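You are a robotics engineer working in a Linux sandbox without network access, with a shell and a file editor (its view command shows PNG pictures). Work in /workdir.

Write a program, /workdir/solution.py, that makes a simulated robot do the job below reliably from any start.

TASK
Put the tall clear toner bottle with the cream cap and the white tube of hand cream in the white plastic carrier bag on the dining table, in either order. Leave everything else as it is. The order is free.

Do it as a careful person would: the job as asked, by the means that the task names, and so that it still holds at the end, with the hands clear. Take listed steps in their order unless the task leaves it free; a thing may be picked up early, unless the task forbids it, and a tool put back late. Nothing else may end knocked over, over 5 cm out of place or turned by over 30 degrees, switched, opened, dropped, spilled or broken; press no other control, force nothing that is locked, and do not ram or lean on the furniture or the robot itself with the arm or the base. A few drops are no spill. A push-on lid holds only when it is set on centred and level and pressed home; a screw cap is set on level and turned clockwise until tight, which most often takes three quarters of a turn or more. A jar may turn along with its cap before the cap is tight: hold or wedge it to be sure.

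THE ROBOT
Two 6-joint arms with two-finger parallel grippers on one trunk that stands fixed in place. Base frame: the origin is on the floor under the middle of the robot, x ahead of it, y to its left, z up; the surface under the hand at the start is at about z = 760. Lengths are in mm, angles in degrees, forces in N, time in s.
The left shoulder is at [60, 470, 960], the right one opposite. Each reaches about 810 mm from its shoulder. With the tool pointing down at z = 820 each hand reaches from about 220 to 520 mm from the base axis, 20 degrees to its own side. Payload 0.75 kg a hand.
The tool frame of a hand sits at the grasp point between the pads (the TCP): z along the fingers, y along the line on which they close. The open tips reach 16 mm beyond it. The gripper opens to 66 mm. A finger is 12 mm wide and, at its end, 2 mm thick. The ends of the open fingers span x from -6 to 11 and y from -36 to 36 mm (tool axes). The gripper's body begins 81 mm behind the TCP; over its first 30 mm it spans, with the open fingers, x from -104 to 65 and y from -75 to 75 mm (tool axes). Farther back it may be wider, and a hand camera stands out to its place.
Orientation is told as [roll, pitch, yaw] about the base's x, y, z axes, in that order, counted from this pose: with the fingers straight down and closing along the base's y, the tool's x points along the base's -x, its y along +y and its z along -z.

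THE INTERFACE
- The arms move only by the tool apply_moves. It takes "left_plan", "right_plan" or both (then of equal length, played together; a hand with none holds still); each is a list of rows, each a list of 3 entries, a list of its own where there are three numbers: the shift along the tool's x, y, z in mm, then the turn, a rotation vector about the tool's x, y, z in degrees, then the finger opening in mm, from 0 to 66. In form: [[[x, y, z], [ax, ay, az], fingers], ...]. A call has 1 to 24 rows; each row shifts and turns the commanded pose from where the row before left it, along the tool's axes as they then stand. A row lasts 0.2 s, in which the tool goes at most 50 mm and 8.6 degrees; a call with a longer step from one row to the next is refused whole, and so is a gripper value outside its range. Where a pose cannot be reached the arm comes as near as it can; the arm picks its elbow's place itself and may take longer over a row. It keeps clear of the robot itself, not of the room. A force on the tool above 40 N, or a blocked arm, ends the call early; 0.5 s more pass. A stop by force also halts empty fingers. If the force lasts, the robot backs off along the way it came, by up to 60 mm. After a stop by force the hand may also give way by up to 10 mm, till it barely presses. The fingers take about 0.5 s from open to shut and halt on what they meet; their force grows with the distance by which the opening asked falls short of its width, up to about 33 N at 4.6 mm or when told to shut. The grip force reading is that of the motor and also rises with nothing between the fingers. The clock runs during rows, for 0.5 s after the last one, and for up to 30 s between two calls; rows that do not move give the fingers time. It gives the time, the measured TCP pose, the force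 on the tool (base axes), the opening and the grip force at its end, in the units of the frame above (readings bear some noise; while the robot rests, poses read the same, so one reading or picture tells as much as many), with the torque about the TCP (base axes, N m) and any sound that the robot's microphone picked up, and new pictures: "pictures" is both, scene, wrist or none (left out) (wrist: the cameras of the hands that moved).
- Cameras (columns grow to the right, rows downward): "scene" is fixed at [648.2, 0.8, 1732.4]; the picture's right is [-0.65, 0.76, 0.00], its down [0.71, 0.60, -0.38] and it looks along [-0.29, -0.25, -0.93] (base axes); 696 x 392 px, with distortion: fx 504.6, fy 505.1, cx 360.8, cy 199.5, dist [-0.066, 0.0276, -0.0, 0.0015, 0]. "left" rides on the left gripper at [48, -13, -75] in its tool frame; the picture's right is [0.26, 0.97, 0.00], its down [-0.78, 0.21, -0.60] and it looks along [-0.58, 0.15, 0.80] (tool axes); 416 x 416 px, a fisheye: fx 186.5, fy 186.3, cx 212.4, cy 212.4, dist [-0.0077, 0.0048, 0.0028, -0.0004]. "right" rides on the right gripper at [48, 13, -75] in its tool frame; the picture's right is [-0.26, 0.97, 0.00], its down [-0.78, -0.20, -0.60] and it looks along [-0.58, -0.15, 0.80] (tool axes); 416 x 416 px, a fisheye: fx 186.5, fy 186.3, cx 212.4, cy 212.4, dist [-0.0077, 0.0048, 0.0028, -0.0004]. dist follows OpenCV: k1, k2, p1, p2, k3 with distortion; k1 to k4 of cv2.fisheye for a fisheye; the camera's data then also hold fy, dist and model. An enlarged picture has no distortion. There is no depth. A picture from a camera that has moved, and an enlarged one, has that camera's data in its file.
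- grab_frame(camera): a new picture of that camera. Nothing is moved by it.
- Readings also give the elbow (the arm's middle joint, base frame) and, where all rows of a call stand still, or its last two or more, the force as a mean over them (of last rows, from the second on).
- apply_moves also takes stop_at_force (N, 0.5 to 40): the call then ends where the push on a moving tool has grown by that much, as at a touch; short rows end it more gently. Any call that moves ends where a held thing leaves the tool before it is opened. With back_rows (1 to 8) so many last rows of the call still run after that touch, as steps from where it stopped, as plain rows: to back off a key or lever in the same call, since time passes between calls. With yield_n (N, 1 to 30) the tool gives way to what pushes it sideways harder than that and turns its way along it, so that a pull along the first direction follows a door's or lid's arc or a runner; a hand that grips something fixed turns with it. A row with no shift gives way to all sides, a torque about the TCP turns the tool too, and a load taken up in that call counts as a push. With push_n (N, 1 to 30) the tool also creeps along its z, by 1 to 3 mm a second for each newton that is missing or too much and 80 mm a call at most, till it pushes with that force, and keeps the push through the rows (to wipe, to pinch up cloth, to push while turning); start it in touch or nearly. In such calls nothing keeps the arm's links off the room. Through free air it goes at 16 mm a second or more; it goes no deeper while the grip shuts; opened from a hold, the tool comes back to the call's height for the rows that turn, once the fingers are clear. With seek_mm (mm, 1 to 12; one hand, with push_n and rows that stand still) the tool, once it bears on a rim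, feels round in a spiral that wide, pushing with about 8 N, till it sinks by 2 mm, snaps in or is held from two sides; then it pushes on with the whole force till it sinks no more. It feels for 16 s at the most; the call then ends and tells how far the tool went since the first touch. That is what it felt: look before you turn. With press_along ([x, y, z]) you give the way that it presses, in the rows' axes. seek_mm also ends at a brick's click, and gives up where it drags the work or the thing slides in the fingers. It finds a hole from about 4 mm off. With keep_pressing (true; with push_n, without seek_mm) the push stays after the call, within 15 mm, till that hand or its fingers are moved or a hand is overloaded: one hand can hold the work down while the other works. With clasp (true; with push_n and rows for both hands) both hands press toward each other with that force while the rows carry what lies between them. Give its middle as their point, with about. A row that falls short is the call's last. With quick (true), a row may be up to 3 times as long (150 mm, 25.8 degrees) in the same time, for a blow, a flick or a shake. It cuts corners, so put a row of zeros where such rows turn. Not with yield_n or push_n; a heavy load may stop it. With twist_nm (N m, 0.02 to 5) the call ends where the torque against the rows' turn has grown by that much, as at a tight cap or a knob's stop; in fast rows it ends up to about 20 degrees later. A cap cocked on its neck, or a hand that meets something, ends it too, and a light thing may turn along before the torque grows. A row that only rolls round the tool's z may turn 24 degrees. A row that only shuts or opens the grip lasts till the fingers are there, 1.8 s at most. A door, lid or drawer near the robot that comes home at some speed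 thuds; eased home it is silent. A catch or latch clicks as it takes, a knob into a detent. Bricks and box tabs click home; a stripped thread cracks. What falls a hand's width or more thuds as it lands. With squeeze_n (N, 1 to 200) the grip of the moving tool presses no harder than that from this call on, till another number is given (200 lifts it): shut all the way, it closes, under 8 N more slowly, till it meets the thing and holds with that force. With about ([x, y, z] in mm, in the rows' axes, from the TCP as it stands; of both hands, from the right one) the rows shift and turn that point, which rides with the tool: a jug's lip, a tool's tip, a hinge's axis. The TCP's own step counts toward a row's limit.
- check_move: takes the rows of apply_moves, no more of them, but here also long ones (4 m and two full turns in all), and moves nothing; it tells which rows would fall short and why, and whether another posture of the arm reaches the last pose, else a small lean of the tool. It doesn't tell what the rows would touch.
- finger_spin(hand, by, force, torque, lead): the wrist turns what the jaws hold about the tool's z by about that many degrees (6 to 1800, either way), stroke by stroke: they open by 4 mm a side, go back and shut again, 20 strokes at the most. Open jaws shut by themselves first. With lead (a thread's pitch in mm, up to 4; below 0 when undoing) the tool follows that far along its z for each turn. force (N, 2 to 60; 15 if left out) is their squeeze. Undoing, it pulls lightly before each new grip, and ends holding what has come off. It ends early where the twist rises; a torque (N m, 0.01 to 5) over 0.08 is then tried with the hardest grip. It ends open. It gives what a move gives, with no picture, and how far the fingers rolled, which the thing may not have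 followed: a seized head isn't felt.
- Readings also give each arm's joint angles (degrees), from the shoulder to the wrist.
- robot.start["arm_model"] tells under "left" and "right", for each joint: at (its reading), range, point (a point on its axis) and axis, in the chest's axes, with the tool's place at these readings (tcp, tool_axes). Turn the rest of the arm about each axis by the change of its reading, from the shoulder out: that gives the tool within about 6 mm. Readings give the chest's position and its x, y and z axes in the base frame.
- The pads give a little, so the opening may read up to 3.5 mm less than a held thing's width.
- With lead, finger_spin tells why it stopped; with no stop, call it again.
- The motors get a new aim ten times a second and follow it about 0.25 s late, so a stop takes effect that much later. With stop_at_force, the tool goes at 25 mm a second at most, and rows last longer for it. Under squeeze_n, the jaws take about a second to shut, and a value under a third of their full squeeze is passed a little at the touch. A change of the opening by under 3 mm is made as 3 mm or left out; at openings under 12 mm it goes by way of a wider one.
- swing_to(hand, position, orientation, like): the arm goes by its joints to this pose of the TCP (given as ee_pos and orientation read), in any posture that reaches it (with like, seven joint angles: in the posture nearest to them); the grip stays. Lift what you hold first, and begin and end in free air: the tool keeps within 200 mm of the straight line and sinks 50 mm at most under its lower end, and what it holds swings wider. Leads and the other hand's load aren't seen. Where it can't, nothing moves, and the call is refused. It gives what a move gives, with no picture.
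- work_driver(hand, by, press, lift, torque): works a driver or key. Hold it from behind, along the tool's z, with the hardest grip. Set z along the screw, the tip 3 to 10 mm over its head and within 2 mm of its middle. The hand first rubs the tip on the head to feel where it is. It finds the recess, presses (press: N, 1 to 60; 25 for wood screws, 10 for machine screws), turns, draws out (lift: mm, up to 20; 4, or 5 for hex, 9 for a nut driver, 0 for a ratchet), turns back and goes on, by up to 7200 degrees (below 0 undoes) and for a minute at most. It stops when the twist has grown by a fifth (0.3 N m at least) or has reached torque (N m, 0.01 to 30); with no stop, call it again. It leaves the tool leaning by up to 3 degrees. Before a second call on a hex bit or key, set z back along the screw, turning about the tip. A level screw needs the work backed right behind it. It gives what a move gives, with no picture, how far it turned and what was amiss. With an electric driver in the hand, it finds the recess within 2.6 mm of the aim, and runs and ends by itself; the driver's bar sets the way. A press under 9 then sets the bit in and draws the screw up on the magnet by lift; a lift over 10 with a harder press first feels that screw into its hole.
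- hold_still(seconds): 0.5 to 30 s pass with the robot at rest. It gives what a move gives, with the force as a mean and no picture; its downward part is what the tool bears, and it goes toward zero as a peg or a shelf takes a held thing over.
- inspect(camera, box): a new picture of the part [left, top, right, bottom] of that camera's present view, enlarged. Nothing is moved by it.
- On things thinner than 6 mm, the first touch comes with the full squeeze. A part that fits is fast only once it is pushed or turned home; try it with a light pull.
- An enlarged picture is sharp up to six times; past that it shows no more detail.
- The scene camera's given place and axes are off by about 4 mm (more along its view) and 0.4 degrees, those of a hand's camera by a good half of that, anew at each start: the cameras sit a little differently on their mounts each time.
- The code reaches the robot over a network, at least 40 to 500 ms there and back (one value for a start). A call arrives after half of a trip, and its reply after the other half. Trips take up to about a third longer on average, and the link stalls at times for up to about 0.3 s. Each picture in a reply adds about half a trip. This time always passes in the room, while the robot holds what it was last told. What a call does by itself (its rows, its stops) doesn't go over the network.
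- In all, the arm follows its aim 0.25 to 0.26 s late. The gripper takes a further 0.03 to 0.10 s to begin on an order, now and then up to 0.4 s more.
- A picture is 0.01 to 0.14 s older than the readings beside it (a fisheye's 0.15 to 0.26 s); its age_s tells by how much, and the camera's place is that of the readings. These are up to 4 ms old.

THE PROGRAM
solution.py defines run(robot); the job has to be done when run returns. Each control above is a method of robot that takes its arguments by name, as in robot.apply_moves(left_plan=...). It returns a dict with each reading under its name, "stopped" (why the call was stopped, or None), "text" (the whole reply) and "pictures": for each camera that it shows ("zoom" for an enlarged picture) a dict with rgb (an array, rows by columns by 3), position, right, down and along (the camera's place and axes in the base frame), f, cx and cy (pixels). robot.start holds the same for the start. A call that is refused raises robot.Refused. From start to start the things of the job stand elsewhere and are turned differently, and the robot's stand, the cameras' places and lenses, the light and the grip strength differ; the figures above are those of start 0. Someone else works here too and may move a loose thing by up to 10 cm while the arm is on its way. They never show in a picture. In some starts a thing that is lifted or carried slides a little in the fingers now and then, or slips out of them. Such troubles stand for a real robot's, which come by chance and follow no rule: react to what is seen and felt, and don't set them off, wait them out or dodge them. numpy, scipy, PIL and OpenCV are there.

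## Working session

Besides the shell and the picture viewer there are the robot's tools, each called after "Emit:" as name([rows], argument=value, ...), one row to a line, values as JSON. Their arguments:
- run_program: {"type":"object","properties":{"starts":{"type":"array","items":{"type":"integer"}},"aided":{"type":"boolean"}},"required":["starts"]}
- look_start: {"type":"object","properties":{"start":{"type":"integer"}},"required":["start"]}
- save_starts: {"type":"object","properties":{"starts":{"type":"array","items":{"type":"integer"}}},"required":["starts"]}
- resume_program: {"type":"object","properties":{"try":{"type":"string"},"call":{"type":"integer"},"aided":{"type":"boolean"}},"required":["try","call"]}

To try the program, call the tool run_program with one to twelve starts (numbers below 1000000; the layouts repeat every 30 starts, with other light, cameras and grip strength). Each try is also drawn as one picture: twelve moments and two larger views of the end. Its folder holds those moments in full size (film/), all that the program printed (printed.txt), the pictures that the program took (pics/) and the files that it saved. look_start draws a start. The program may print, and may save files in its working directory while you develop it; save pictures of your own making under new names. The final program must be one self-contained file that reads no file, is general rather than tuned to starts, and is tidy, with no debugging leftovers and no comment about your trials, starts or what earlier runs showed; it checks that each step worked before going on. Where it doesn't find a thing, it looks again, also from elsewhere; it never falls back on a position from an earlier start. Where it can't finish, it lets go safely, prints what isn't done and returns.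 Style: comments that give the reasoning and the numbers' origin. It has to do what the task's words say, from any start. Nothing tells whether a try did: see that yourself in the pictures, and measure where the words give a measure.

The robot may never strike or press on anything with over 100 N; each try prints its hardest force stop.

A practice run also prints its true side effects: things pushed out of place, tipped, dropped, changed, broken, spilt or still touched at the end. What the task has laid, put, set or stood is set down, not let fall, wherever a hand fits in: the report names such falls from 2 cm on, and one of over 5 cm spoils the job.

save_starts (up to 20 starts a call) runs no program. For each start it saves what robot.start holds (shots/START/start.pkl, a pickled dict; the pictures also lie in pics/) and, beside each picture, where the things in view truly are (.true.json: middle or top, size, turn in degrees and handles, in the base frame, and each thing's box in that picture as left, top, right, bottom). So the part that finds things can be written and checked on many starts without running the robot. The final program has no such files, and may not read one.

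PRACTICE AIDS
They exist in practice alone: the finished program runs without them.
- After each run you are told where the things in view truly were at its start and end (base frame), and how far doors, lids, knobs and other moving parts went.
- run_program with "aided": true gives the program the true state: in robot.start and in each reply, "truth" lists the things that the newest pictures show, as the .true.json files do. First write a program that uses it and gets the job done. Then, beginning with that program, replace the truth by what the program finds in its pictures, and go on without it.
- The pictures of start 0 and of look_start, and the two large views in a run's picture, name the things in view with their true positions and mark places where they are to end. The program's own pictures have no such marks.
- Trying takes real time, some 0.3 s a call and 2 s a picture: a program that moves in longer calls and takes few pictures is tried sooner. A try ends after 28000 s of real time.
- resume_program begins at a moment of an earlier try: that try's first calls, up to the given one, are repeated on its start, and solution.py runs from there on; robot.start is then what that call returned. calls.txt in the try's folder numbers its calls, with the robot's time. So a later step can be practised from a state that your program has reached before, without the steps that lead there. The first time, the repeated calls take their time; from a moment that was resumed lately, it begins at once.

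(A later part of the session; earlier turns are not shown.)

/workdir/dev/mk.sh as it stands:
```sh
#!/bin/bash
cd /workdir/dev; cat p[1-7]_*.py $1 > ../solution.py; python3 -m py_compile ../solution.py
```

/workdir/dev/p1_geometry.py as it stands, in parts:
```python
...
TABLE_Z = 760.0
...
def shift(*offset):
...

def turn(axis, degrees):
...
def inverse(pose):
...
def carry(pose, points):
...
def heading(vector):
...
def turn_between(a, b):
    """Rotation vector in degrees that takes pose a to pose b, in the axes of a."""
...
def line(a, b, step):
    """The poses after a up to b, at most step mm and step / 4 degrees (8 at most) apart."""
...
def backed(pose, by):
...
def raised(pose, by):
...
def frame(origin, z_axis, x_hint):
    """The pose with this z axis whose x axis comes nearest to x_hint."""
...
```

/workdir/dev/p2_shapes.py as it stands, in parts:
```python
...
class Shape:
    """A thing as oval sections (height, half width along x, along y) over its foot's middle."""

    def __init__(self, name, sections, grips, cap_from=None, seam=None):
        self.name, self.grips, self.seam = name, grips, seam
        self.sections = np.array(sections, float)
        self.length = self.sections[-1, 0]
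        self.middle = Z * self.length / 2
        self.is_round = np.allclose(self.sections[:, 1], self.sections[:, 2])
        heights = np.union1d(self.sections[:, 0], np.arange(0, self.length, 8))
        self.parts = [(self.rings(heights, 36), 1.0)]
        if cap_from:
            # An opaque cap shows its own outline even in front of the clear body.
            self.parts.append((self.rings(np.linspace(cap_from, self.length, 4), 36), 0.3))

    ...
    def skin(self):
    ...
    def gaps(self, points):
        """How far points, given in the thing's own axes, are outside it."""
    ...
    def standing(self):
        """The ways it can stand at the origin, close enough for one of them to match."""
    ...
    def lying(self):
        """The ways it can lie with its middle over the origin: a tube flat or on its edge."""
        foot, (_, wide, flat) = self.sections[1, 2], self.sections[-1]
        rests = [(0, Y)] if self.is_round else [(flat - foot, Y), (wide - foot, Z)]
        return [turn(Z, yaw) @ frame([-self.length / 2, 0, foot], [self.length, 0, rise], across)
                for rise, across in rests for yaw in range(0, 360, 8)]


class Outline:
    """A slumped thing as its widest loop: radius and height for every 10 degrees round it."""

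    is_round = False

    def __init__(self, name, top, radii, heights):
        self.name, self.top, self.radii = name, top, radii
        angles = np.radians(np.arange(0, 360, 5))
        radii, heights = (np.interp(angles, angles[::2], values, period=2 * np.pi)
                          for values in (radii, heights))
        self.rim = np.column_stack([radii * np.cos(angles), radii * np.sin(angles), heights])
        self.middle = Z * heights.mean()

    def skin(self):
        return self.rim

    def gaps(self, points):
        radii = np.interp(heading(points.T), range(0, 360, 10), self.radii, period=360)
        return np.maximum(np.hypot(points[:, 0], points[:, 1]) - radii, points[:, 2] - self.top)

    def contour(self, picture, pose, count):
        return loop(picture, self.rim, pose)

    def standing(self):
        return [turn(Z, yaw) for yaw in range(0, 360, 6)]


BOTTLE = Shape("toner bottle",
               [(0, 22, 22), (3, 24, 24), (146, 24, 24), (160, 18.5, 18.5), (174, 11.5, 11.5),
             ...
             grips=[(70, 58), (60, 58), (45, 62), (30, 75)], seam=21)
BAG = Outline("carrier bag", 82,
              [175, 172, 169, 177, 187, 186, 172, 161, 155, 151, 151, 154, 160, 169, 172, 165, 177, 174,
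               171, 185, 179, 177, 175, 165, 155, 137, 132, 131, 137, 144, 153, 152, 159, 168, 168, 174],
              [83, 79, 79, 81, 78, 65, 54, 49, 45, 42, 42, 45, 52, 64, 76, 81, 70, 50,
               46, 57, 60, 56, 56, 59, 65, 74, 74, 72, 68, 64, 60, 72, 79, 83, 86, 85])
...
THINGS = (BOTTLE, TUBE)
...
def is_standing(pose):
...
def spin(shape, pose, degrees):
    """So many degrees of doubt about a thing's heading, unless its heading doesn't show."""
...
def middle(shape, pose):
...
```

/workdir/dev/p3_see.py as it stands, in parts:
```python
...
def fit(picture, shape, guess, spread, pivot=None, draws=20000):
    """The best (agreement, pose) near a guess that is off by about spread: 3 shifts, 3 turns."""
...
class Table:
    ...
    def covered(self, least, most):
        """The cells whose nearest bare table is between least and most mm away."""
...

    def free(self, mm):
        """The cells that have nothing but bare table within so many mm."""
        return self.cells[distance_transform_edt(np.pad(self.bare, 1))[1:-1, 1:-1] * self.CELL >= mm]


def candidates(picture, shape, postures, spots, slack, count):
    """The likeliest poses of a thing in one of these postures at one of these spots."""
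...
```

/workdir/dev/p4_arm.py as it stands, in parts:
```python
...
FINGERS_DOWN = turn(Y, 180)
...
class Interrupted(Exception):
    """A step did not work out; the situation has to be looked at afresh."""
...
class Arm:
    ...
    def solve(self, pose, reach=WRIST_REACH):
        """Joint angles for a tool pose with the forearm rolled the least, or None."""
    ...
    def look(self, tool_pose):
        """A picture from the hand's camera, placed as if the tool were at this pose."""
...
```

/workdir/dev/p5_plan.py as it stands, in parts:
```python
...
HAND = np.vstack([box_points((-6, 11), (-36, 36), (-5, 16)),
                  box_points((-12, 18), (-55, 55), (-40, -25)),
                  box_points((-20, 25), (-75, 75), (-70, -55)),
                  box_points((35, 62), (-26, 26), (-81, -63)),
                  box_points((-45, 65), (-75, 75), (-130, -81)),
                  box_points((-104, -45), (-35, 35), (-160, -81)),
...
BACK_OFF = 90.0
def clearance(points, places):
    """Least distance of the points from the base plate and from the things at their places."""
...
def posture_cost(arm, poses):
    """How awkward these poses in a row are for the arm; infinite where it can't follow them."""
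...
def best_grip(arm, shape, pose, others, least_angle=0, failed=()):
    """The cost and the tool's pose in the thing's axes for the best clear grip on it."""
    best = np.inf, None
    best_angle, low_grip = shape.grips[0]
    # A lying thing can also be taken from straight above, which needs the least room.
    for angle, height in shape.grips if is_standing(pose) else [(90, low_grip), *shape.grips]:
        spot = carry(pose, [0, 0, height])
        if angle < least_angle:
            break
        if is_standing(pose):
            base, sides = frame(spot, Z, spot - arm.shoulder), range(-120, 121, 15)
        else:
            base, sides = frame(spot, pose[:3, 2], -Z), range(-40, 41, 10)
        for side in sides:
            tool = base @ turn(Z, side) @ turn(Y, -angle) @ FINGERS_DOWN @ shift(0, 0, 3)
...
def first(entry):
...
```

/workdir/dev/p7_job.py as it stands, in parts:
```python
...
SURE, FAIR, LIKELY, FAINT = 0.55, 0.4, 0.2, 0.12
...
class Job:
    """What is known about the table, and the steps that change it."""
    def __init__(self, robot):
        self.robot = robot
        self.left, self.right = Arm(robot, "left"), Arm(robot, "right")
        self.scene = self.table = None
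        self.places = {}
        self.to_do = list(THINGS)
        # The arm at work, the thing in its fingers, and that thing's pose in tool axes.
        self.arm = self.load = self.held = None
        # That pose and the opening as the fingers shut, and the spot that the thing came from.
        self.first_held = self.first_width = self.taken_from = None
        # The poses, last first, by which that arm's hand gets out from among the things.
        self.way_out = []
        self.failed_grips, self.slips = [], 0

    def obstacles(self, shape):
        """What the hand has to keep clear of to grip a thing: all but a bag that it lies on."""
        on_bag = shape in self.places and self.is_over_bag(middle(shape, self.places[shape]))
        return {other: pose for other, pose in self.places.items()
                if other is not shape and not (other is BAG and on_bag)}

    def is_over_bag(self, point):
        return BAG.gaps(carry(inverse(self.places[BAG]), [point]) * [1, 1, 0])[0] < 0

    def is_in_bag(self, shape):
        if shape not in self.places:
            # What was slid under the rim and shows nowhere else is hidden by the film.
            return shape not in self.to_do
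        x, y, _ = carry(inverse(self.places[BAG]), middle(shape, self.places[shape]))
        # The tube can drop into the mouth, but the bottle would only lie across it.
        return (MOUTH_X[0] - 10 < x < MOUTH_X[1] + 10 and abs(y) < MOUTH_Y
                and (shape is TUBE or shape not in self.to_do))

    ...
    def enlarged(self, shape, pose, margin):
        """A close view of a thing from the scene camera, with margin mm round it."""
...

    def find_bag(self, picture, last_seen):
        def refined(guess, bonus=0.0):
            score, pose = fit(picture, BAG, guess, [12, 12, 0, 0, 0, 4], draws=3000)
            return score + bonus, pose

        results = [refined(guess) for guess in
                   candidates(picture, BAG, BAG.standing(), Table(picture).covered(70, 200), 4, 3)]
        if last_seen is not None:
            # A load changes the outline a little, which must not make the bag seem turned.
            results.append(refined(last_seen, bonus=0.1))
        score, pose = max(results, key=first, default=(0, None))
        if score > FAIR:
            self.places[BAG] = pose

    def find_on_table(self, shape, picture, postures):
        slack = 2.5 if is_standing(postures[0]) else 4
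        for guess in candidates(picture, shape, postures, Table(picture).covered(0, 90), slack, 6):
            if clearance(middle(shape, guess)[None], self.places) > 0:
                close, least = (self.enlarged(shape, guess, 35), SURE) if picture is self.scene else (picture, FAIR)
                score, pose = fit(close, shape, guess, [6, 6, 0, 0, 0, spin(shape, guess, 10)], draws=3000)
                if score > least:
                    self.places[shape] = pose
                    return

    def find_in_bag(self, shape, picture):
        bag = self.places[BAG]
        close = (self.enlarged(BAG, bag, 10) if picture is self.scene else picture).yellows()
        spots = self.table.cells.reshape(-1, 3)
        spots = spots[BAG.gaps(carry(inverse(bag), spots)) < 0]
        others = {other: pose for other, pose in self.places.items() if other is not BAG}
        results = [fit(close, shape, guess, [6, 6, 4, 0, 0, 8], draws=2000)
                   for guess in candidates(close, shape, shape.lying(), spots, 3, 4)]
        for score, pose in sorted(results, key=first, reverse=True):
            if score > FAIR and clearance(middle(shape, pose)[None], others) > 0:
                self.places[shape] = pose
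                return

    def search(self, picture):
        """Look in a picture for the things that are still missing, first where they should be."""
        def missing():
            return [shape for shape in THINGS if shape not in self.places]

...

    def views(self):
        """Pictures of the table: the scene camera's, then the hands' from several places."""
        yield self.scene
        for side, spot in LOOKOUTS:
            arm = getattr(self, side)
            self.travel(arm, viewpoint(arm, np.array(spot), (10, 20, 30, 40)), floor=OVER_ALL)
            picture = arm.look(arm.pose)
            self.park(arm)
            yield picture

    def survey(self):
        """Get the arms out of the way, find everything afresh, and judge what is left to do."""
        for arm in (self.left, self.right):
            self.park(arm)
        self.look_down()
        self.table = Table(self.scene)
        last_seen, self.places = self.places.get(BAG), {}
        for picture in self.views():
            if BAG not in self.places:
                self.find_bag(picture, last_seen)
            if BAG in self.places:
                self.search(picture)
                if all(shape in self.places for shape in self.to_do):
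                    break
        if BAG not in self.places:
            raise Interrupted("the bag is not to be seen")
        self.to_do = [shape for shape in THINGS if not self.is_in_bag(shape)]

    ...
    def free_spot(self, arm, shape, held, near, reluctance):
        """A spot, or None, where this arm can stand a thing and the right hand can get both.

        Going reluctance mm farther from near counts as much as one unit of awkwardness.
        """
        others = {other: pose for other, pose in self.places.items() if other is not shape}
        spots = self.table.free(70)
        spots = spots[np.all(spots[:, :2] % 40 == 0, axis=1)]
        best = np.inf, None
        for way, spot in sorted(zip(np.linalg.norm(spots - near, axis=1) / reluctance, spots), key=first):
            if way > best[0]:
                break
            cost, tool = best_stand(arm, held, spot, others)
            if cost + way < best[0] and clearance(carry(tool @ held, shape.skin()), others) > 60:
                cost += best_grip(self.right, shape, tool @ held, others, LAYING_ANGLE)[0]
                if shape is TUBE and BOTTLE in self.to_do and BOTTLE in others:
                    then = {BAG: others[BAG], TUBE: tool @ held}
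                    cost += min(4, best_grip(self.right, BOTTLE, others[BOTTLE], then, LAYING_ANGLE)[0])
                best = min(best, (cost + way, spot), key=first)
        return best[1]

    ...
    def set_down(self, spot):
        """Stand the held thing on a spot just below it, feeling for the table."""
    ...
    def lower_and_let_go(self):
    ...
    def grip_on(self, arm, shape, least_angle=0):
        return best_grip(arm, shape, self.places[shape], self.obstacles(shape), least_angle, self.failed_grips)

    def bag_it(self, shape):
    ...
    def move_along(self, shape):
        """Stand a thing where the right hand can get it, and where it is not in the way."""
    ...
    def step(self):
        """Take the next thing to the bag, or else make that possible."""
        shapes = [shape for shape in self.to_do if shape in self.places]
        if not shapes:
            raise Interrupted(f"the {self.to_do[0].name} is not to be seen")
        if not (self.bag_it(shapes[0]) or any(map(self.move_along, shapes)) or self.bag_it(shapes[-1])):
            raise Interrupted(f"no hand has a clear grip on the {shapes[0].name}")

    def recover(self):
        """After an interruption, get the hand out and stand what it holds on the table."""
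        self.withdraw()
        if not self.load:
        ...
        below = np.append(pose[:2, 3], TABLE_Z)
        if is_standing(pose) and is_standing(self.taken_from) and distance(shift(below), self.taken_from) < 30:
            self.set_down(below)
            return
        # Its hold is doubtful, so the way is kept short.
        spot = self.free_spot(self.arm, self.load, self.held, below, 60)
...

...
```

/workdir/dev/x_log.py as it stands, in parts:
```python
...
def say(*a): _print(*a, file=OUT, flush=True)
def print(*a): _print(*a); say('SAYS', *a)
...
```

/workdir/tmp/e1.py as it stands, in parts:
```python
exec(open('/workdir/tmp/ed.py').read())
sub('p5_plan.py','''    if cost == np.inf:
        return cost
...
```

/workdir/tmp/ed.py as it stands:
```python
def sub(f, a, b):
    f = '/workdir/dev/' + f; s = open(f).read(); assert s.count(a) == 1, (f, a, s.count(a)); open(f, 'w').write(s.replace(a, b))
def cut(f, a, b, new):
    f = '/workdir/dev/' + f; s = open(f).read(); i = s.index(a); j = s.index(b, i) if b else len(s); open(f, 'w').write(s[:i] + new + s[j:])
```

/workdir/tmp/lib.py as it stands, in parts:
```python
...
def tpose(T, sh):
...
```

View /workdir/tmp/a.png

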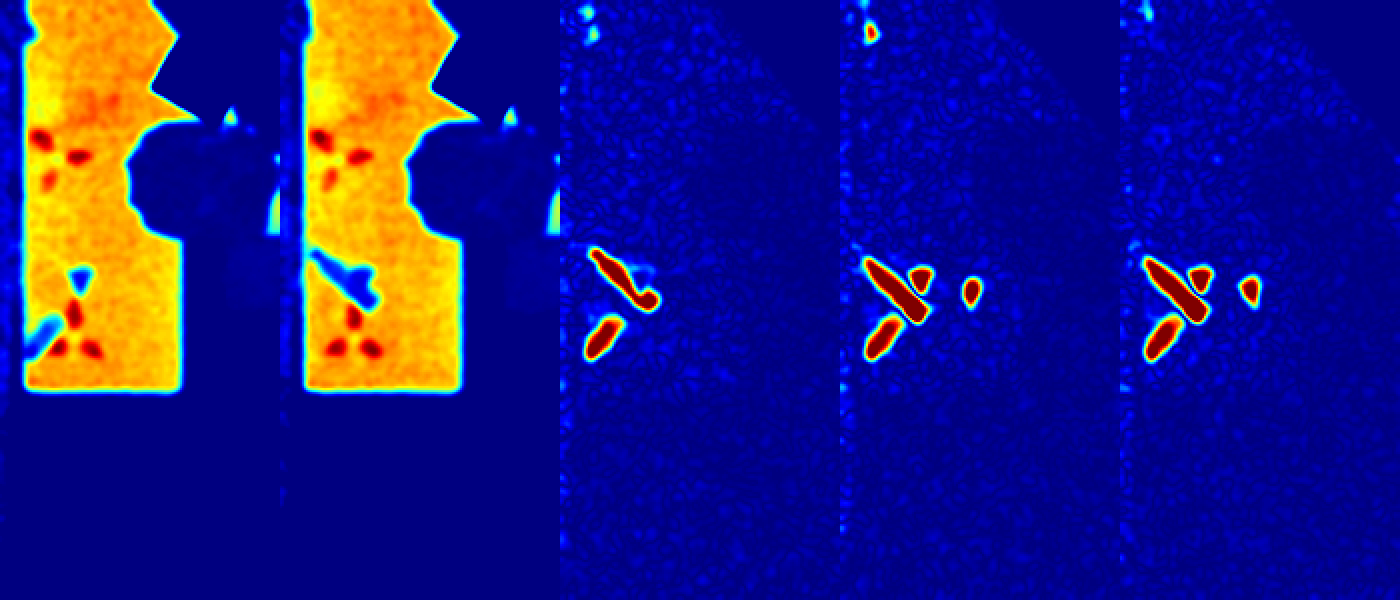

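```bash
cd /workdir; cat > tmp/e2.py <<'P'
exec(open('/workdir/tmp/ed.py').read())
sub('p2_shapes.py','''    def __init__(self, name, sections, grips, cap_from=None, seam=None):
        self.name, self.grips, self.seam = name, grips, seam
''','''    def __init__(self, name, sections, rests, grips, cap_from=None, seam=None):
        self.name, self.rests, self.grips, self.seam = name, rests, grips, seam
''')
cut('p2_shapes.py','''        """The ways it can lie with its middle''','''

class Outline''','''        """The ways it can lie with its middle over the origin."""
        return [turn(Z, yaw) @ frame([-self.length / 2, 0, foot], [self.length, 0, top - foot], across)
                for foot, top, across in self.rests for yaw in range(0, 360, 8)]
''')
cut('p2_shapes.py','BOTTLE = Shape(','BAG = Outline(','''# The sections are the things' sizes, as measured in enlarged pictures.
# rests: how high the ends of its axis are when it lies, and where its x axis then points;
#   the tube lies on a tapering face or on its edge.
# grips: the angle between fingers and axis, and the height over the foot, best first.  A level
#   grip near the middle holds best; steeper ones go higher, so that the hand clears the top.
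BOTTLE = Shape("toner bottle",
               [(0, 22, 22), (3, 24, 24), (146, 24, 24), (160, 18.5, 18.5), (174, 11.5, 11.5),
                (179, 14, 14), (201, 14, 14)],
               rests=[(24, 24, Y)], grips=[(75, 100), (60, 105), (45, 122), (30, 138)], cap_from=179)
TUBE = Shape("hand cream tube",
             [(0, 19, 19), (20, 19.5, 19.5), (24, 20, 20), (45, 21, 19), (65, 23.5, 16),
              (90, 26.5, 11), (115, 29.5, 5.5), (132, 31, 1), (140, 31, 1)],
             rests=[(23, 3, Y), (19, 31, Z)], grips=[(70, 58), (60, 58), (45, 62), (30, 75)], seam=21)
# The slumped bag's outline round its middle, likewise measured; its film stands 82 mm high.
''')
sub('p2_shapes.py','''                 172, 165''','') if False else None
sub('p3_see.py','''    def free(self, mm):''','''    def covered_since(self, earlier):
        """The cells within 40 mm of table that was well bare in an earlier map and is not now."""
        hidden = ~self.bare & (distance_transform_edt(earlier.bare) > 2)
        return self.cells[(distance_transform_edt(~hidden) * self.CELL <= 40) & hidden.any()]

    def free(self, mm):''')
sub('p7_job.py','''        self.scene = self.table = None
        self.places = {}
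''','''        self.scene = self.table = self.first_table = None
        self.places, self.last_seen = {}, {}
''')
sub('p7_job.py','''        self.failed_grips, self.slips = [], 0
''','''        self.failed_grips, self.slips, self.detours = [], 0, 0
''')
cut('p7_job.py','    def obstacles(self','    def is_in_bag','''    def obstacles(self, shape):
        """What the hand has to keep clear of to grip a thing: all but a bag that it lies against."""
        pose = self.places[shape]
        at_bag = not is_standing(pose) and self.is_over_bag(middle(shape, pose), margin=50)
        return {other: place for other, place in self.places.items()
                if other is not shape and not (other is BAG and at_bag)}

    def is_over_bag(self, point, margin=0):
        return BAG.gaps(carry(inverse(self.places[BAG]), [point]) * [1, 1, 0])[0] < margin

''')
sub('p7_job.py','def find_bag(self, picture, last_seen):','def find_bag(self, picture):')
sub('p7_job.py','''        if last_seen is not None:
''','''        if BAG in self.last_seen:
''')
sub('p7_job.py','refined(last_seen, bonus=0.1)','refined(self.last_seen[BAG], bonus=0.1)')
cut('p7_job.py','    def find_on_table','    def find_in_bag','''    def sightings(self, shape, picture, postures, spots):
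        """(agreement, pose) for the likeliest of these postures at these spots, one by one."""
        # Lying postures are 8 degrees apart, which takes more slack at the thing's ends.
        for guess in candidates(picture, shape, postures, spots, 2.5 if is_standing(postures[0]) else 4, 6):
            if clearance(middle(shape, guess)[None], self.places) > 0:
                close = self.enlarged(shape, guess, 35) if picture is self.scene else picture
                yield fit(close, shape, guess, [6, 6, 0, 0, 0, spin(shape, guess, 10)], draws=3000)

    def find_standing(self, shape, picture):
        for score, pose in self.sightings(shape, picture, shape.standing(), self.table.covered(0, 90)):
            if score > SURE:
                self.places[shape] = pose
                return

    def find_strayed(self, shape, picture):
        """Less agreement will do where the thing last was, or where the table has changed."""
        spots = self.table.covered_since(self.first_table) if self.first_table else self.table.covered(0, 90)
        if shape in self.last_seen:
            spots = np.vstack([spots, [*self.last_seen[shape][:2, 3], TABLE_Z]])
        score, pose = max((sighting for postures in (shape.standing(), shape.lying())
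                           for sighting in self.sightings(shape, picture, postures, spots)),
                          key=first, default=(0, None))
        if score > FAIR:
            self.places[shape] = pose

''')
cut('p7_job.py','''        def missing():''','    def views','''        def look(method, shapes):
            for shape in shapes:
                if shape not in self.places:
                    method(shape, picture)

        look(self.find_in_bag, [shape for shape in THINGS if shape not in self.to_do])
        look(self.find_standing, THINGS)
        look(self.find_strayed, THINGS)
        look(self.find_in_bag, self.to_do)

''')
sub('p7_job.py','''        last_seen, self.places = self.places.get(BAG), {}
''','''        self.last_seen.update(self.places)
        self.places = {}
''')
sub('p7_job.py','self.find_bag(picture, last_seen)','self.find_bag(picture)')
sub('p7_job.py','''                if all(shape in self.places for shape in self.to_do):
                    break
''','''                if all(shape in self.places for shape in self.to_do):
                    self.first_table = self.first_table or self.table
                    break
''')
cut('p7_job.py','''        if not (self.bag_it(shapes[0])''','    def recover','''        if self.bag_it(shapes[0]) or self.move_along(shapes[0]):
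            return
        # The other thing may be in the way.  If moving it aside twice is no help, it goes first.
        self.detours += 1
        if not any(self.detours > 2 and self.bag_it(other) or self.move_along(other) for other in shapes[1:]):
            raise Interrupted(f"no hand has a clear grip on the {shapes[0].name}")

''')
cut('p7_job.py','''        if is_standing(pose) and is_standing(self.taken_from)''','''        # Its hold is doubtful''','''        if np.linalg.norm((pose - self.taken_from)[:2, 3]) < 30 and is_standing(pose) == is_standing(self.taken_from):
            # It is still over its own place, and goes back there.
            return self.set_down(below) if is_standing(pose) else self.lower_and_let_go()
''')
P
python3 tmp/e2.py; bash dev/mk.sh x_log.py; time python3 tmp/t4.py 50
```

```text
[ 694. -197.] [504.1   7.9] yaw 16 r hand a30 c0.0 [ 440. -120.] | r hand a70 c0.0 [ 440. -120.] | r hand a70 c0.0 bag lean 21 | no hand has a clear grip on the toner bottle 5.3s
[ 644. -247.] [586.4  64.4] yaw 0 l hand a60 c0.5 [400.  40.] | l hand a60 c0.0 [400.  40.] | r hand a70 c0.2 bag lean 3 | no hand has a clear grip on the toner bottle 2.1s
[ 694. -247.] [579.6  96.8] yaw 8 r hand a70 c0.6 [440. -40.] | r hand a70 c0.0 [440. -40.] | r hand a70 c0.0 bag lean 15 | no hand has a clear grip on the toner bottle 5.4s
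toner bottle Counter({True: 47, False: 3})
[ 694. -247.] [445.   98.4] yaw -112 no hand has a clear grip on the hand cream tube 0.3s
[ 694. -197.] [423.8  90.2] yaw -64 no hand has a clear grip on the hand cream tube 0.3s
[ 644. -197.] [390.7  93.8] yaw 8 no hand has a clear grip on the hand cream tube 0.3s
[ 644. -297.] [463.2 101.3] yaw -40 no hand has a clear grip on the hand cream tube 0.0s
[ 694. -197.] [533.8  76.1] yaw 56 no hand has a clear grip on the hand cream tube 0.0s
[ 694. -197.] [339.7 176.6] yaw -160 no hand has a clear grip on the hand cream tube 0.3s
[ 644. -197.] [558.3 110.3] yaw -104 no hand has a clear grip on the hand cream tube 0.0s
[ 644. -197.] [471.8 169.9] yaw 144 no hand has a clear grip on the hand cream tube 0.0s
[ 694. -297.] [314.5  73.7] yaw 96 no hand has a clear grip on the hand cream tube 0.3s
[ 644. -297.] [ 389.7 -199.1] yaw -56 no hand has a clear grip on the hand cream tube 0.0s
[ 644. -297.] [ 243.2 -326. ] yaw 80 no hand has a clear grip on the hand cream tube 0.0s
[ 694. -297.] [348.3  85.7] yaw 120 no hand has a clear grip on the hand cream tube 0.0s
[ 644. -197.] [551.8 128.1] yaw -40 no hand has a clear grip on the hand cream tube 0.0s
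[ 644. -297.] [493.5  65.8] yaw -104 no hand has a clear grip on the hand cream tube 0.0s
[ 644. -247.] [507.2  37.6] yaw 48 no hand has a clear grip on the hand cream tube 0.0s
[ 644. -197.] [536.5  90.1] yaw 144 no hand has a clear grip on the hand cream tube 0.0s
[ 644. -197.] [430.5  -6.9] yaw 40 no hand has a clear grip on the hand cream tube 0.0s
[ 644. -247.] [459.4  63.4] yaw 24 no hand has a clear grip on the hand cream tube 0.0s
[ 644. -247.] [589.   41.8] yaw -32 no hand has a clear grip on the hand cream tube 0.0s
[ 694. -197.] [397.1 158. ] yaw 144 no hand has a clear grip on the hand cream tube 0.0s
[ 694. -297.] [559.5 147.2] yaw 40 no hand has a clear grip on the hand cream tube 0.0s
[ 644. -197.] [300.8 177.1] yaw 120 no hand has a clear grip on the hand cream tube 0.3s
[ 644. -297.] [539.5 185.1] yaw -56 no hand has a clear grip on the hand cream tube 0.0s
[ 694. -247.] [404.3 -26. ] yaw 0 no hand has a clear grip on the hand cream tube 0.0s
[ 644. -297.] [581.5 -82.3] yaw -24 no hand has a clear grip on the hand cream tube 0.0s
[ 694. -247.] [309.4  32.1] yaw 80 no hand has a clear grip on the hand cream tube 0.3s
[ 694. -247.] [557.7  66.6] yaw -112 no hand has a clear grip on the hand cream tube 0.0s
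[ 644. -297.] [ 245.5 -291.2] yaw 96 no hand has a clear grip on the hand cream tube 0.0s
hand cream tube Counter({False: 28, True: 22})
real	0m45.499s
user	0m45.158s
sys	0m0.508s
```

```bash
cd /workdir; cat > tmp/t3.py <<'P'
exec(open('/workdir/tmp/lib.py').read())
class R: start=pickle.load(open(f'shots/7/start.pkl','rb'))
for x,y,k in ((404,-26,0),(390,-199,38),(445,98,31)):
 pose=shift(x,y,760)@TUBE.lying()[k]
 j=Job(R); j.places={BAG:shift(694,-247,760),TUBE:pose}
 for arm in (j.left,j.right):
  print(arm.side,j.grip_on(arm,TUBE)[0])
  for angle,height in [(90,58)]+TUBE.grips[:2]:
    spot=carry(pose,[0,0,height]); base=frame(spot,pose[:3,2],-Z)
    for side in (0,):
        tool = base @ turn(Z, side) @ turn(Y, -angle) @ FINGERS_DOWN @ shift(0, 0, 3)
        way = [backed(tool, BACK_OFF), backed(tool, BACK_OFF / 2), tool, raised(tool, 40)]
        print(angle,side,'short %.0f'%(TABLE_Z + 3 - carry(tool, HAND)[:, 2].min()),arm.solve(way[0]),arm.solve(tool),posture_cost(arm,way),[round(clearance(carry(s,HAND),j.obstacles(TUBE))) for s in way])
P
python3 tmp/t3.py
```

```text
left inf
90 0 short 8 None None inf [86, 86, 87, 91]
70 0 short 8 None None inf [60, 61, 65, 65]
60 0 short 7 None None inf [47, 46, 60, 60]
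right inf
90 0 short 8 None [51.  58.6 50.1  6.5 76.6 49.2] inf [86, 86, 87, 91]
70 0 short 8 None None inf [60, 61, 65, 65]
60 0 short 7 None None inf [47, 46, 60, 60]
left inf
90 0 short 8 None None inf [71, 40, 37, 42]
70 0 short 8 None None inf [32, 19, 19, 23]
60 0 short 7 None None inf [15, 14, 14, 18]
right 0.6312194295577784
90 0 short 8 [35.6 22.4 99.   9.5 58.8 86.7] [ 37.4  32.7 101.8  11.4  45.5  85.3] 0.1902089460999818 [71, 40, 37, 42]
70 0 short 8 [23.  26.8 98.5 31.  64.1 62.9] [ 28.6  35.8 101.5  36.6  51.8  59.2] 0.6108315596363535 [32, 19, 19, 23]
60 0 short 7 [17.7 31.3 96.7 39.2 69.6 53.7] [ 24.8  38.8 100.3  46.   58.   49.6] 0.766061941007202 [15, 14, 14, 18]
left 0.8225045760547512
90 0 short 8 [-46.7  45.2  58.4   7.5  79.9  63.7] [-45.5  51.4  64.6   8.1  67.5  63.2] 0.3558457075144238 [162, 166, 170, 170]
70 0 short 8 None [-51.5  60.5  50.6  24.4  84.2  54.7] inf [129, 138, 148, 148]
60 0 short 7 None None inf [124, 130, 141, 141]
right inf
90 0 short 8 None None inf [162, 166, 170, 170]
70 0 short 8 [ 53.3  52.7  50.2   9.   50.1 161.1] None inf [129, 138, 148, 148]
60 0 short 7 [ 52.1  45.4  69.9  20.3  29.2 149.5] None inf [124, 130, 141, 141]
```

```bash
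cd /workdir; cat > tmp/t5.py <<'P'
exec(open('/workdir/tmp/lib.py').read())
from collections import Counter
rng=np.random.default_rng(1)
for shape in (BOTTLE,TUBE):
  res=Counter(); g0=list(shape.grips)
  for k in range(120):
    s=k%30
    class R: start=pickle.load(open(f'shots/{s}/start.pkl','rb'))
    T=json.load(open(f'shots/{s}/pics/000_scene.true.json')); T=T if isinstance(T,list) else T['things']; T={t['name']:t for t in T}
    j=Job(R); bag=shift(T['plastic carrier bag']['centre'][:2],760); p0=tpose(T,shape)[:3,3]
    while True:
        c=p0+(bag[:3,3]-p0)*rng.uniform(0,.5)**2; post=shape.lying()[rng.integers(45)]
        pose=shift(c+post[:3,2]*[1,1,0]*shape.length*rng.uniform(.2,.6))@post
        j.places={BAG:bag}
        m=middle(shape,pose)
        if clearance(carry(pose,shape.skin()),j.places)>-20 and carry(pose,shape.skin())[:,0].min()>185 and m[0]<595 and m[1]<215: break
    j.places[shape]=pose
    shape.grips=g0
    if j.grip_on(j.right,shape,60)[1] is not None: r='direct'
    elif any(j.grip_on(a,shape)[1] is not None for a in (j.left,j.right)): r='relay'
    else:
        shape.grips=g0+[(105,g0[0][1]),(120,g0[0][1]-10)]
        r='relay120' if any(j.grip_on(a,shape)[1] is not None for a in (j.left,j.right)) else 'none'
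    res[r]+=1
    if r=='none': print(s,m,heading(pose[:3,2]).round())
  shape.grips=g0
  print(shape.name,res)
P
python3 tmp/t5.py
```

```text
13 [578.8   7.3 784. ] -32.0
toner bottle Counter({'direct': 71, 'relay': 40, 'relay120': 8, 'none': 1})
4 [527.1  17.5 773.1] -8.0
17 [560.1 101.3 773.1] 40.0
28 [423.3 131.2 773.1] 144.0
29 [570.3 -10.8 773.1] -48.0
22 [582.8 -16.2 773.1] -104.0
24 [471.4  27.1 773.1] 128.0
26 [564.8  -6.5 773.1] 56.0
29 [581.8  42.4 773.1] -16.0
6 [514.5 -54.  773.1] 128.0
17 [552.8  70.7 773.1] 80.0
19 [575.8  -8.1 773.1] 80.0
22 [568.2  -6.6 773.1] -128.0
23 [527.8 -92.8 773.1] -40.0
24 [506.9 -50.4 773.1] -88.0
25 [444.7 -55.6 773.1] -152.0
29 [563.3 121.8 773.1] 48.0
4 [539.9  83.5 773.1] 56.0
16 [589.9 -20.  773.1] -72.0
19 [546.5  43.  773.1] 88.0
22 [572.6  28.4 773.1] 144.0
23 [ 420.2 -102.5  773.1] -136.0
24 [552.8  14.1 773.1] -16.0
25 [491.7  61.5 773.1] 56.0
hand cream tube Counter({'relay': 49, 'relay120': 27, 'none': 23, 'direct': 21})
```

```bash
cd /workdir; cat > tmp/e3.py <<'P'
exec(open('/workdir/tmp/ed.py').read())
sub('p5_plan.py','''    best_angle, low_grip = shape.grips[0]
    # A lying thing can also be taken from straight above, which needs the least room.
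    for angle, height in shape.grips if is_standing(pose) else [(90, low_grip), *shape.grips]:
''','''    best_angle, best_height = shape.grips[0]
    # A lying thing can also be taken from about straight above, which needs the least room;
    # 6 mm higher up, so that the hand's body clears the table if it has to be stood up again.
    from_above = [] if is_standing(pose) else [(best_angle + 12, best_height + 6)]
    for angle, height in from_above + shape.grips:
''')
P
python3 tmp/e3.py; bash dev/mk.sh x_log.py; time python3 tmp/t4.py 50
```

```text
[ 694. -197.] [504.1   7.9] yaw 16 r hand a30 c0.0 [ 440. -120.] | r hand a70 c0.0 [ 440. -120.] | r hand a70 c0.0 bag lean 21 | no hand has a clear grip on the toner bottle 5.9s
[ 644. -247.] [586.4  64.4] yaw 0 l hand a60 c0.5 [400.  40.] | l hand a60 c0.0 [400.  40.] | r hand a70 c0.2 bag lean 3 | no hand has a clear grip on the toner bottle 2.3s
[ 694. -247.] [579.6  96.8] yaw 8 r hand a70 c0.6 [440. -40.] | r hand a70 c0.0 [440. -40.] | r hand a70 c0.0 bag lean 15 | no hand has a clear grip on the toner bottle 5.2s
toner bottle Counter({True: 47, False: 3})
[ 644. -247.] [266.9 -67.8] yaw 176 no hand has a clear grip on the hand cream tube 0.0s
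[ 694. -197.] [423.8  90.2] yaw -64 no hand has a clear grip on the hand cream tube 0.0s
[ 644. -297.] [463.2 101.3] yaw -40 no hand has a clear grip on the hand cream tube 0.0s
[ 694. -197.] [533.8  76.1] yaw 56 no hand has a clear grip on the hand cream tube 0.0s
[ 644. -197.] [558.3 110.3] yaw -104 no hand has a clear grip on the hand cream tube 0.0s
[ 644. -197.] [471.8 169.9] yaw 144 no hand has a clear grip on the hand cream tube 0.0s
[ 644. -297.] [ 389.7 -199.1] yaw -56 no hand has a clear grip on the hand cream tube 0.0s
[ 644. -297.] [ 243.2 -326. ] yaw 80 no hand has a clear grip on the hand cream tube 0.0s
[ 694. -297.] [348.3  85.7] yaw 120 no hand has a clear grip on the hand cream tube 0.0s
[ 644. -197.] [551.8 128.1] yaw -40 no hand has a clear grip on the hand cream tube 0.0s
[ 644. -297.] [493.5  65.8] yaw -104 no hand has a clear grip on the hand cream tube 0.0s
[ 644. -247.] [507.2  37.6] yaw 48 no hand has a clear grip on the hand cream tube 0.0s
[ 644. -197.] [536.5  90.1] yaw 144 no hand has a clear grip on the hand cream tube 0.0s
[ 644. -247.] [ 271.3 -105.6] yaw 120 no hand has a clear grip on the hand cream tube 0.0s
[ 644. -197.] [430.5  -6.9] yaw 40 no hand has a clear grip on the hand cream tube 0.0s
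[ 644. -247.] [459.4  63.4] yaw 24 no hand has a clear grip on the hand cream tube 0.0s
[ 644. -247.] [589.   41.8] yaw -32 no hand has a clear grip on the hand cream tube 0.0s
[ 694. -197.] [397.1 158. ] yaw 144 no hand has a clear grip on the hand cream tube 0.0s
[ 694. -297.] [559.5 147.2] yaw 40 no hand has a clear grip on the hand cream tube 0.0s
[ 644. -297.] [539.5 185.1] yaw -56 no hand has a clear grip on the hand cream tube 0.0s
[ 694. -247.] [404.3 -26. ] yaw 0 no hand has a clear grip on the hand cream tube 0.0s
[ 644. -297.] [581.5 -82.3] yaw -24 no hand has a clear grip on the hand cream tube 0.0s
[ 694. -247.] [557.7  66.6] yaw -112 no hand has a clear grip on the hand cream tube 0.0s
[ 644. -297.] [ 245.5 -291.2] yaw 96 no hand has a clear grip on the hand cream tube 0.0s
hand cream tube Counter({True: 26, False: 24})
real	0m53.105s
user	0m52.694s
sys	0m0.526s
```

```bash
cd /workdir; cat > tmp/e4.py <<'P'
exec(open('/workdir/tmp/ed.py').read())
cut('p7_job.py','    def obstacles(self','    def is_in_bag','''    def places_but(self, *shapes):
        return {other: pose for other, pose in self.places.items() if other not in shapes}

    def is_over_bag(self, point):
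        return BAG.gaps(carry(inverse(self.places[BAG]), [point]) * [1, 1, 0])[0] < 0

''')
sub('p7_job.py','''        others = {other: pose for other, pose in self.places.items() if other is not BAG}
''','')
sub('p7_job.py','clearance(middle(shape, pose)[None], others) > 0','clearance(middle(shape, pose)[None], self.places_but(BAG)) > 0')
sub('p7_job.py','''        others = {other: pose for other, pose in self.places.items() if other is not shape}
''','''        others = self.places_but(shape)
''')
sub('p7_job.py','''        return best_grip(arm, shape, self.places[shape], self.obstacles(shape), least_angle, self.failed_grips)
''','''        pose = self.places[shape]
        best = best_grip(arm, shape, pose, self.places_but(shape), least_angle, self.failed_grips)
        if best[1] is None and not is_standing(pose):
            # To get what has fallen on or against the bag, the hand may brush the film.
            best = best_grip(arm, shape, pose, self.places_but(shape, BAG), least_angle, self.failed_grips)
        return best
''')
sub('x_log.py','self.obstacles(shape)','self.places_but(shape)')
P
python3 tmp/e4.py; sed -i 's/j.obstacles(\([a-zA-Z]*\))/j.places_but(\1)/' tmp/t2.py tmp/t4.py tmp/t3.py
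cat > dev/x_drop.py <<'P'

# ===== injection: open the fingers during the first carry of a thing =====
def _hook(r, name, kw, who):
    job = STATE['job']; done = STATE.setdefault('dropped', set())
    if name == 'apply_moves' and who and who[-1] == 'carry_to' and job.load not in done:
        done.add(job.load); key = job.arm.side + '_plan'
        # tip it over from a low height, so that it lies somewhere near
        a = job.arm; p = a.aim
        tip = shift(p[:3, 3]) @ turn(turn(Z, np.random.default_rng(int(abs(r.start['left_ee_pos'][0]) * 10) + len(done)).uniform(-60, 60))[:3, :3] @ p[:3, 2] * [1, 1, 0], 30 * np.sign(p[1, 3] - a.shoulder[1])) @ shift(-p[:3, 3]) @ p
        aims = line(p, tip, 30)
        rows = [[(inverse(x) @ y)[:3, 3].tolist(), turn_between(x, y).tolist(), 0] for x, y in zip([p] + aims, aims)]
        r.apply_moves(**{key: rows}); r.apply_moves(**{key: [[[0, 0, 0], [0, 0, 0], 66]] * 3})
        back = [[(inverse(y) @ x)[:3, 3].tolist(), turn_between(y, x).tolist(), 66] for x, y in list(zip([p] + aims, aims))[::-1]]
        r.apply_moves(**{key: back + [[[0, 0, 0], [0, 0, 0], 0]] * 3}); say('INJECTED drop', job.load.name)
STATE['hook'] = _hook
P
bash dev/mk.sh "x_log.py x_drop.py"
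```

```text
(no output)
```

Emit:
run_program(starts=[9,0,5], aided=true)

```text
start 9: the program ran to its end; ended at 659 s after 442 calls; force stops 0; side effects: none; picture: runs/019_start9/film.png
truly, at the start (base frame, mm): toner bottle middle [434.0, 20.0, 859.0], turned 69.0 degrees; plastic carrier bag middle [644.0, -247.0, 806.0]; hand cream tube middle [410.0, 139.0, 830.0], turned -70.0 degrees; toner bottle cap middle [434.0, 20.0, 953.0], turned 69.0 degrees
truly, at the end (base frame, mm): toner bottle middle [621.0, -207.0, 784.0], turned -171.0 degrees; plastic carrier bag middle [637.0, -244.0, 796.0]; hand cream tube middle [551.0, -224.0, 773.0], turned -172.0 degrees
truly, parts that move: wipe pack lid turns from 0 (shut) to 160 (open) degrees: -0 at the start, -0 to -0 on the way, -0 at the end
Looking again, because the toner bottle has slipped in the fingers.
Looking again, because the toner bottle is not in the fingers.
Looking again, because the hand cream tube has slipped in the fingers.
Looking again, because the hand cream tube has slipped in the fingers.
Looking again, because the left arm stopped in row 12 (left hand): the held thing left the tool; the commanded pose is now the measured one.
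Looking again, because the hand cream tube is not in the fingers.
The toner bottle is in the bag.
The hand cream tube is in the bag.

start 0: the program ran to its end; ended at 662 s after 675 calls; force stops 2, the hardest at 40 N; side effects: none; picture: runs/019_start0/film.png
truly, at the start (base frame, mm): toner bottle middle [396.0, -16.0, 859.0], turned 67.0 degrees; plastic carrier bag middle [644.0, -297.0, 806.0]; hand cream tube middle [424.0, -142.0, 830.0], turned -74.0 degrees; toner bottle cap middle [396.0, -16.0, 953.0], turned 67.0 degrees
truly, at the end (base frame, mm): plastic carrier bag middle [644.0, -297.0, 805.0]; hand cream tube middle [377.0, -151.0, 773.0], turned -28.0 degrees
Looking again, because the toner bottle has slipped in the fingers.
Looking again, because the right arm stopped in row 1 (right hand): the force on the tool passed its limit at 40 N (the readings are from after the stop); the commanded pose is now the measured one.
Looking again, because the hand cream tube is not in the fingers.
Looking again, because no hand has a clear grip on the toner bottle.
Looking again, because no hand has a clear grip on the toner bottle.
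Looking again, because no hand has a clear grip on the toner bottle.
Looking again, because the right hand does not see the toner bottle where it was.
Looking again, because the right hand does not see the toner bottle where it was.
Looking again, because no hand has a clear grip on the toner bottle.
Looking again, because no hand has a clear grip on the toner bottle.
Looking again, because no hand has a clear grip on the toner bottle.
Looking again, because no hand has a clear grip on the toner bottle.
Looking again, because no hand has a clear grip on the toner bottle.
Looking again, because no hand has a clear grip on the toner bottle.
The toner bottle is NOT in the bag.
The hand cream tube is NOT in the bag.

start 5: the program ran to its end; ended at 316 s after 192 calls; force stops 0; side effects: none; picture: runs/019_start5/film.png
truly, at the start (base frame, mm): toner bottle middle [403.0, -85.0, 859.0], turned -126.0 degrees; plastic carrier bag middle [644.0, -248.0, 806.0]; hand cream tube middle [440.0, 86.0, 830.0], turned 54.0 degrees; toner bottle cap middle [403.0, -85.0, 953.0], turned -126.0 degrees
truly, at the end (base frame, mm): toner bottle middle [614.0, -223.0, 784.0], turned 15.0 degrees; plastic carrier bag middle [632.0, -249.0, 796.0]; hand cream tube middle [547.0, -228.0, 785.0], turned -25.0 degrees
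truly, parts that move: wipe pack lid turns from 0 (shut) to 160 (open) degrees: -0 at the start, -0 to -0 on the way, -0 at the end
Looking again, because the toner bottle is not in the fingers.
Looking again, because the hand cream tube has slipped in the fingers.
The toner bottle is in the bag.
The hand cream tube is in the bag.
```

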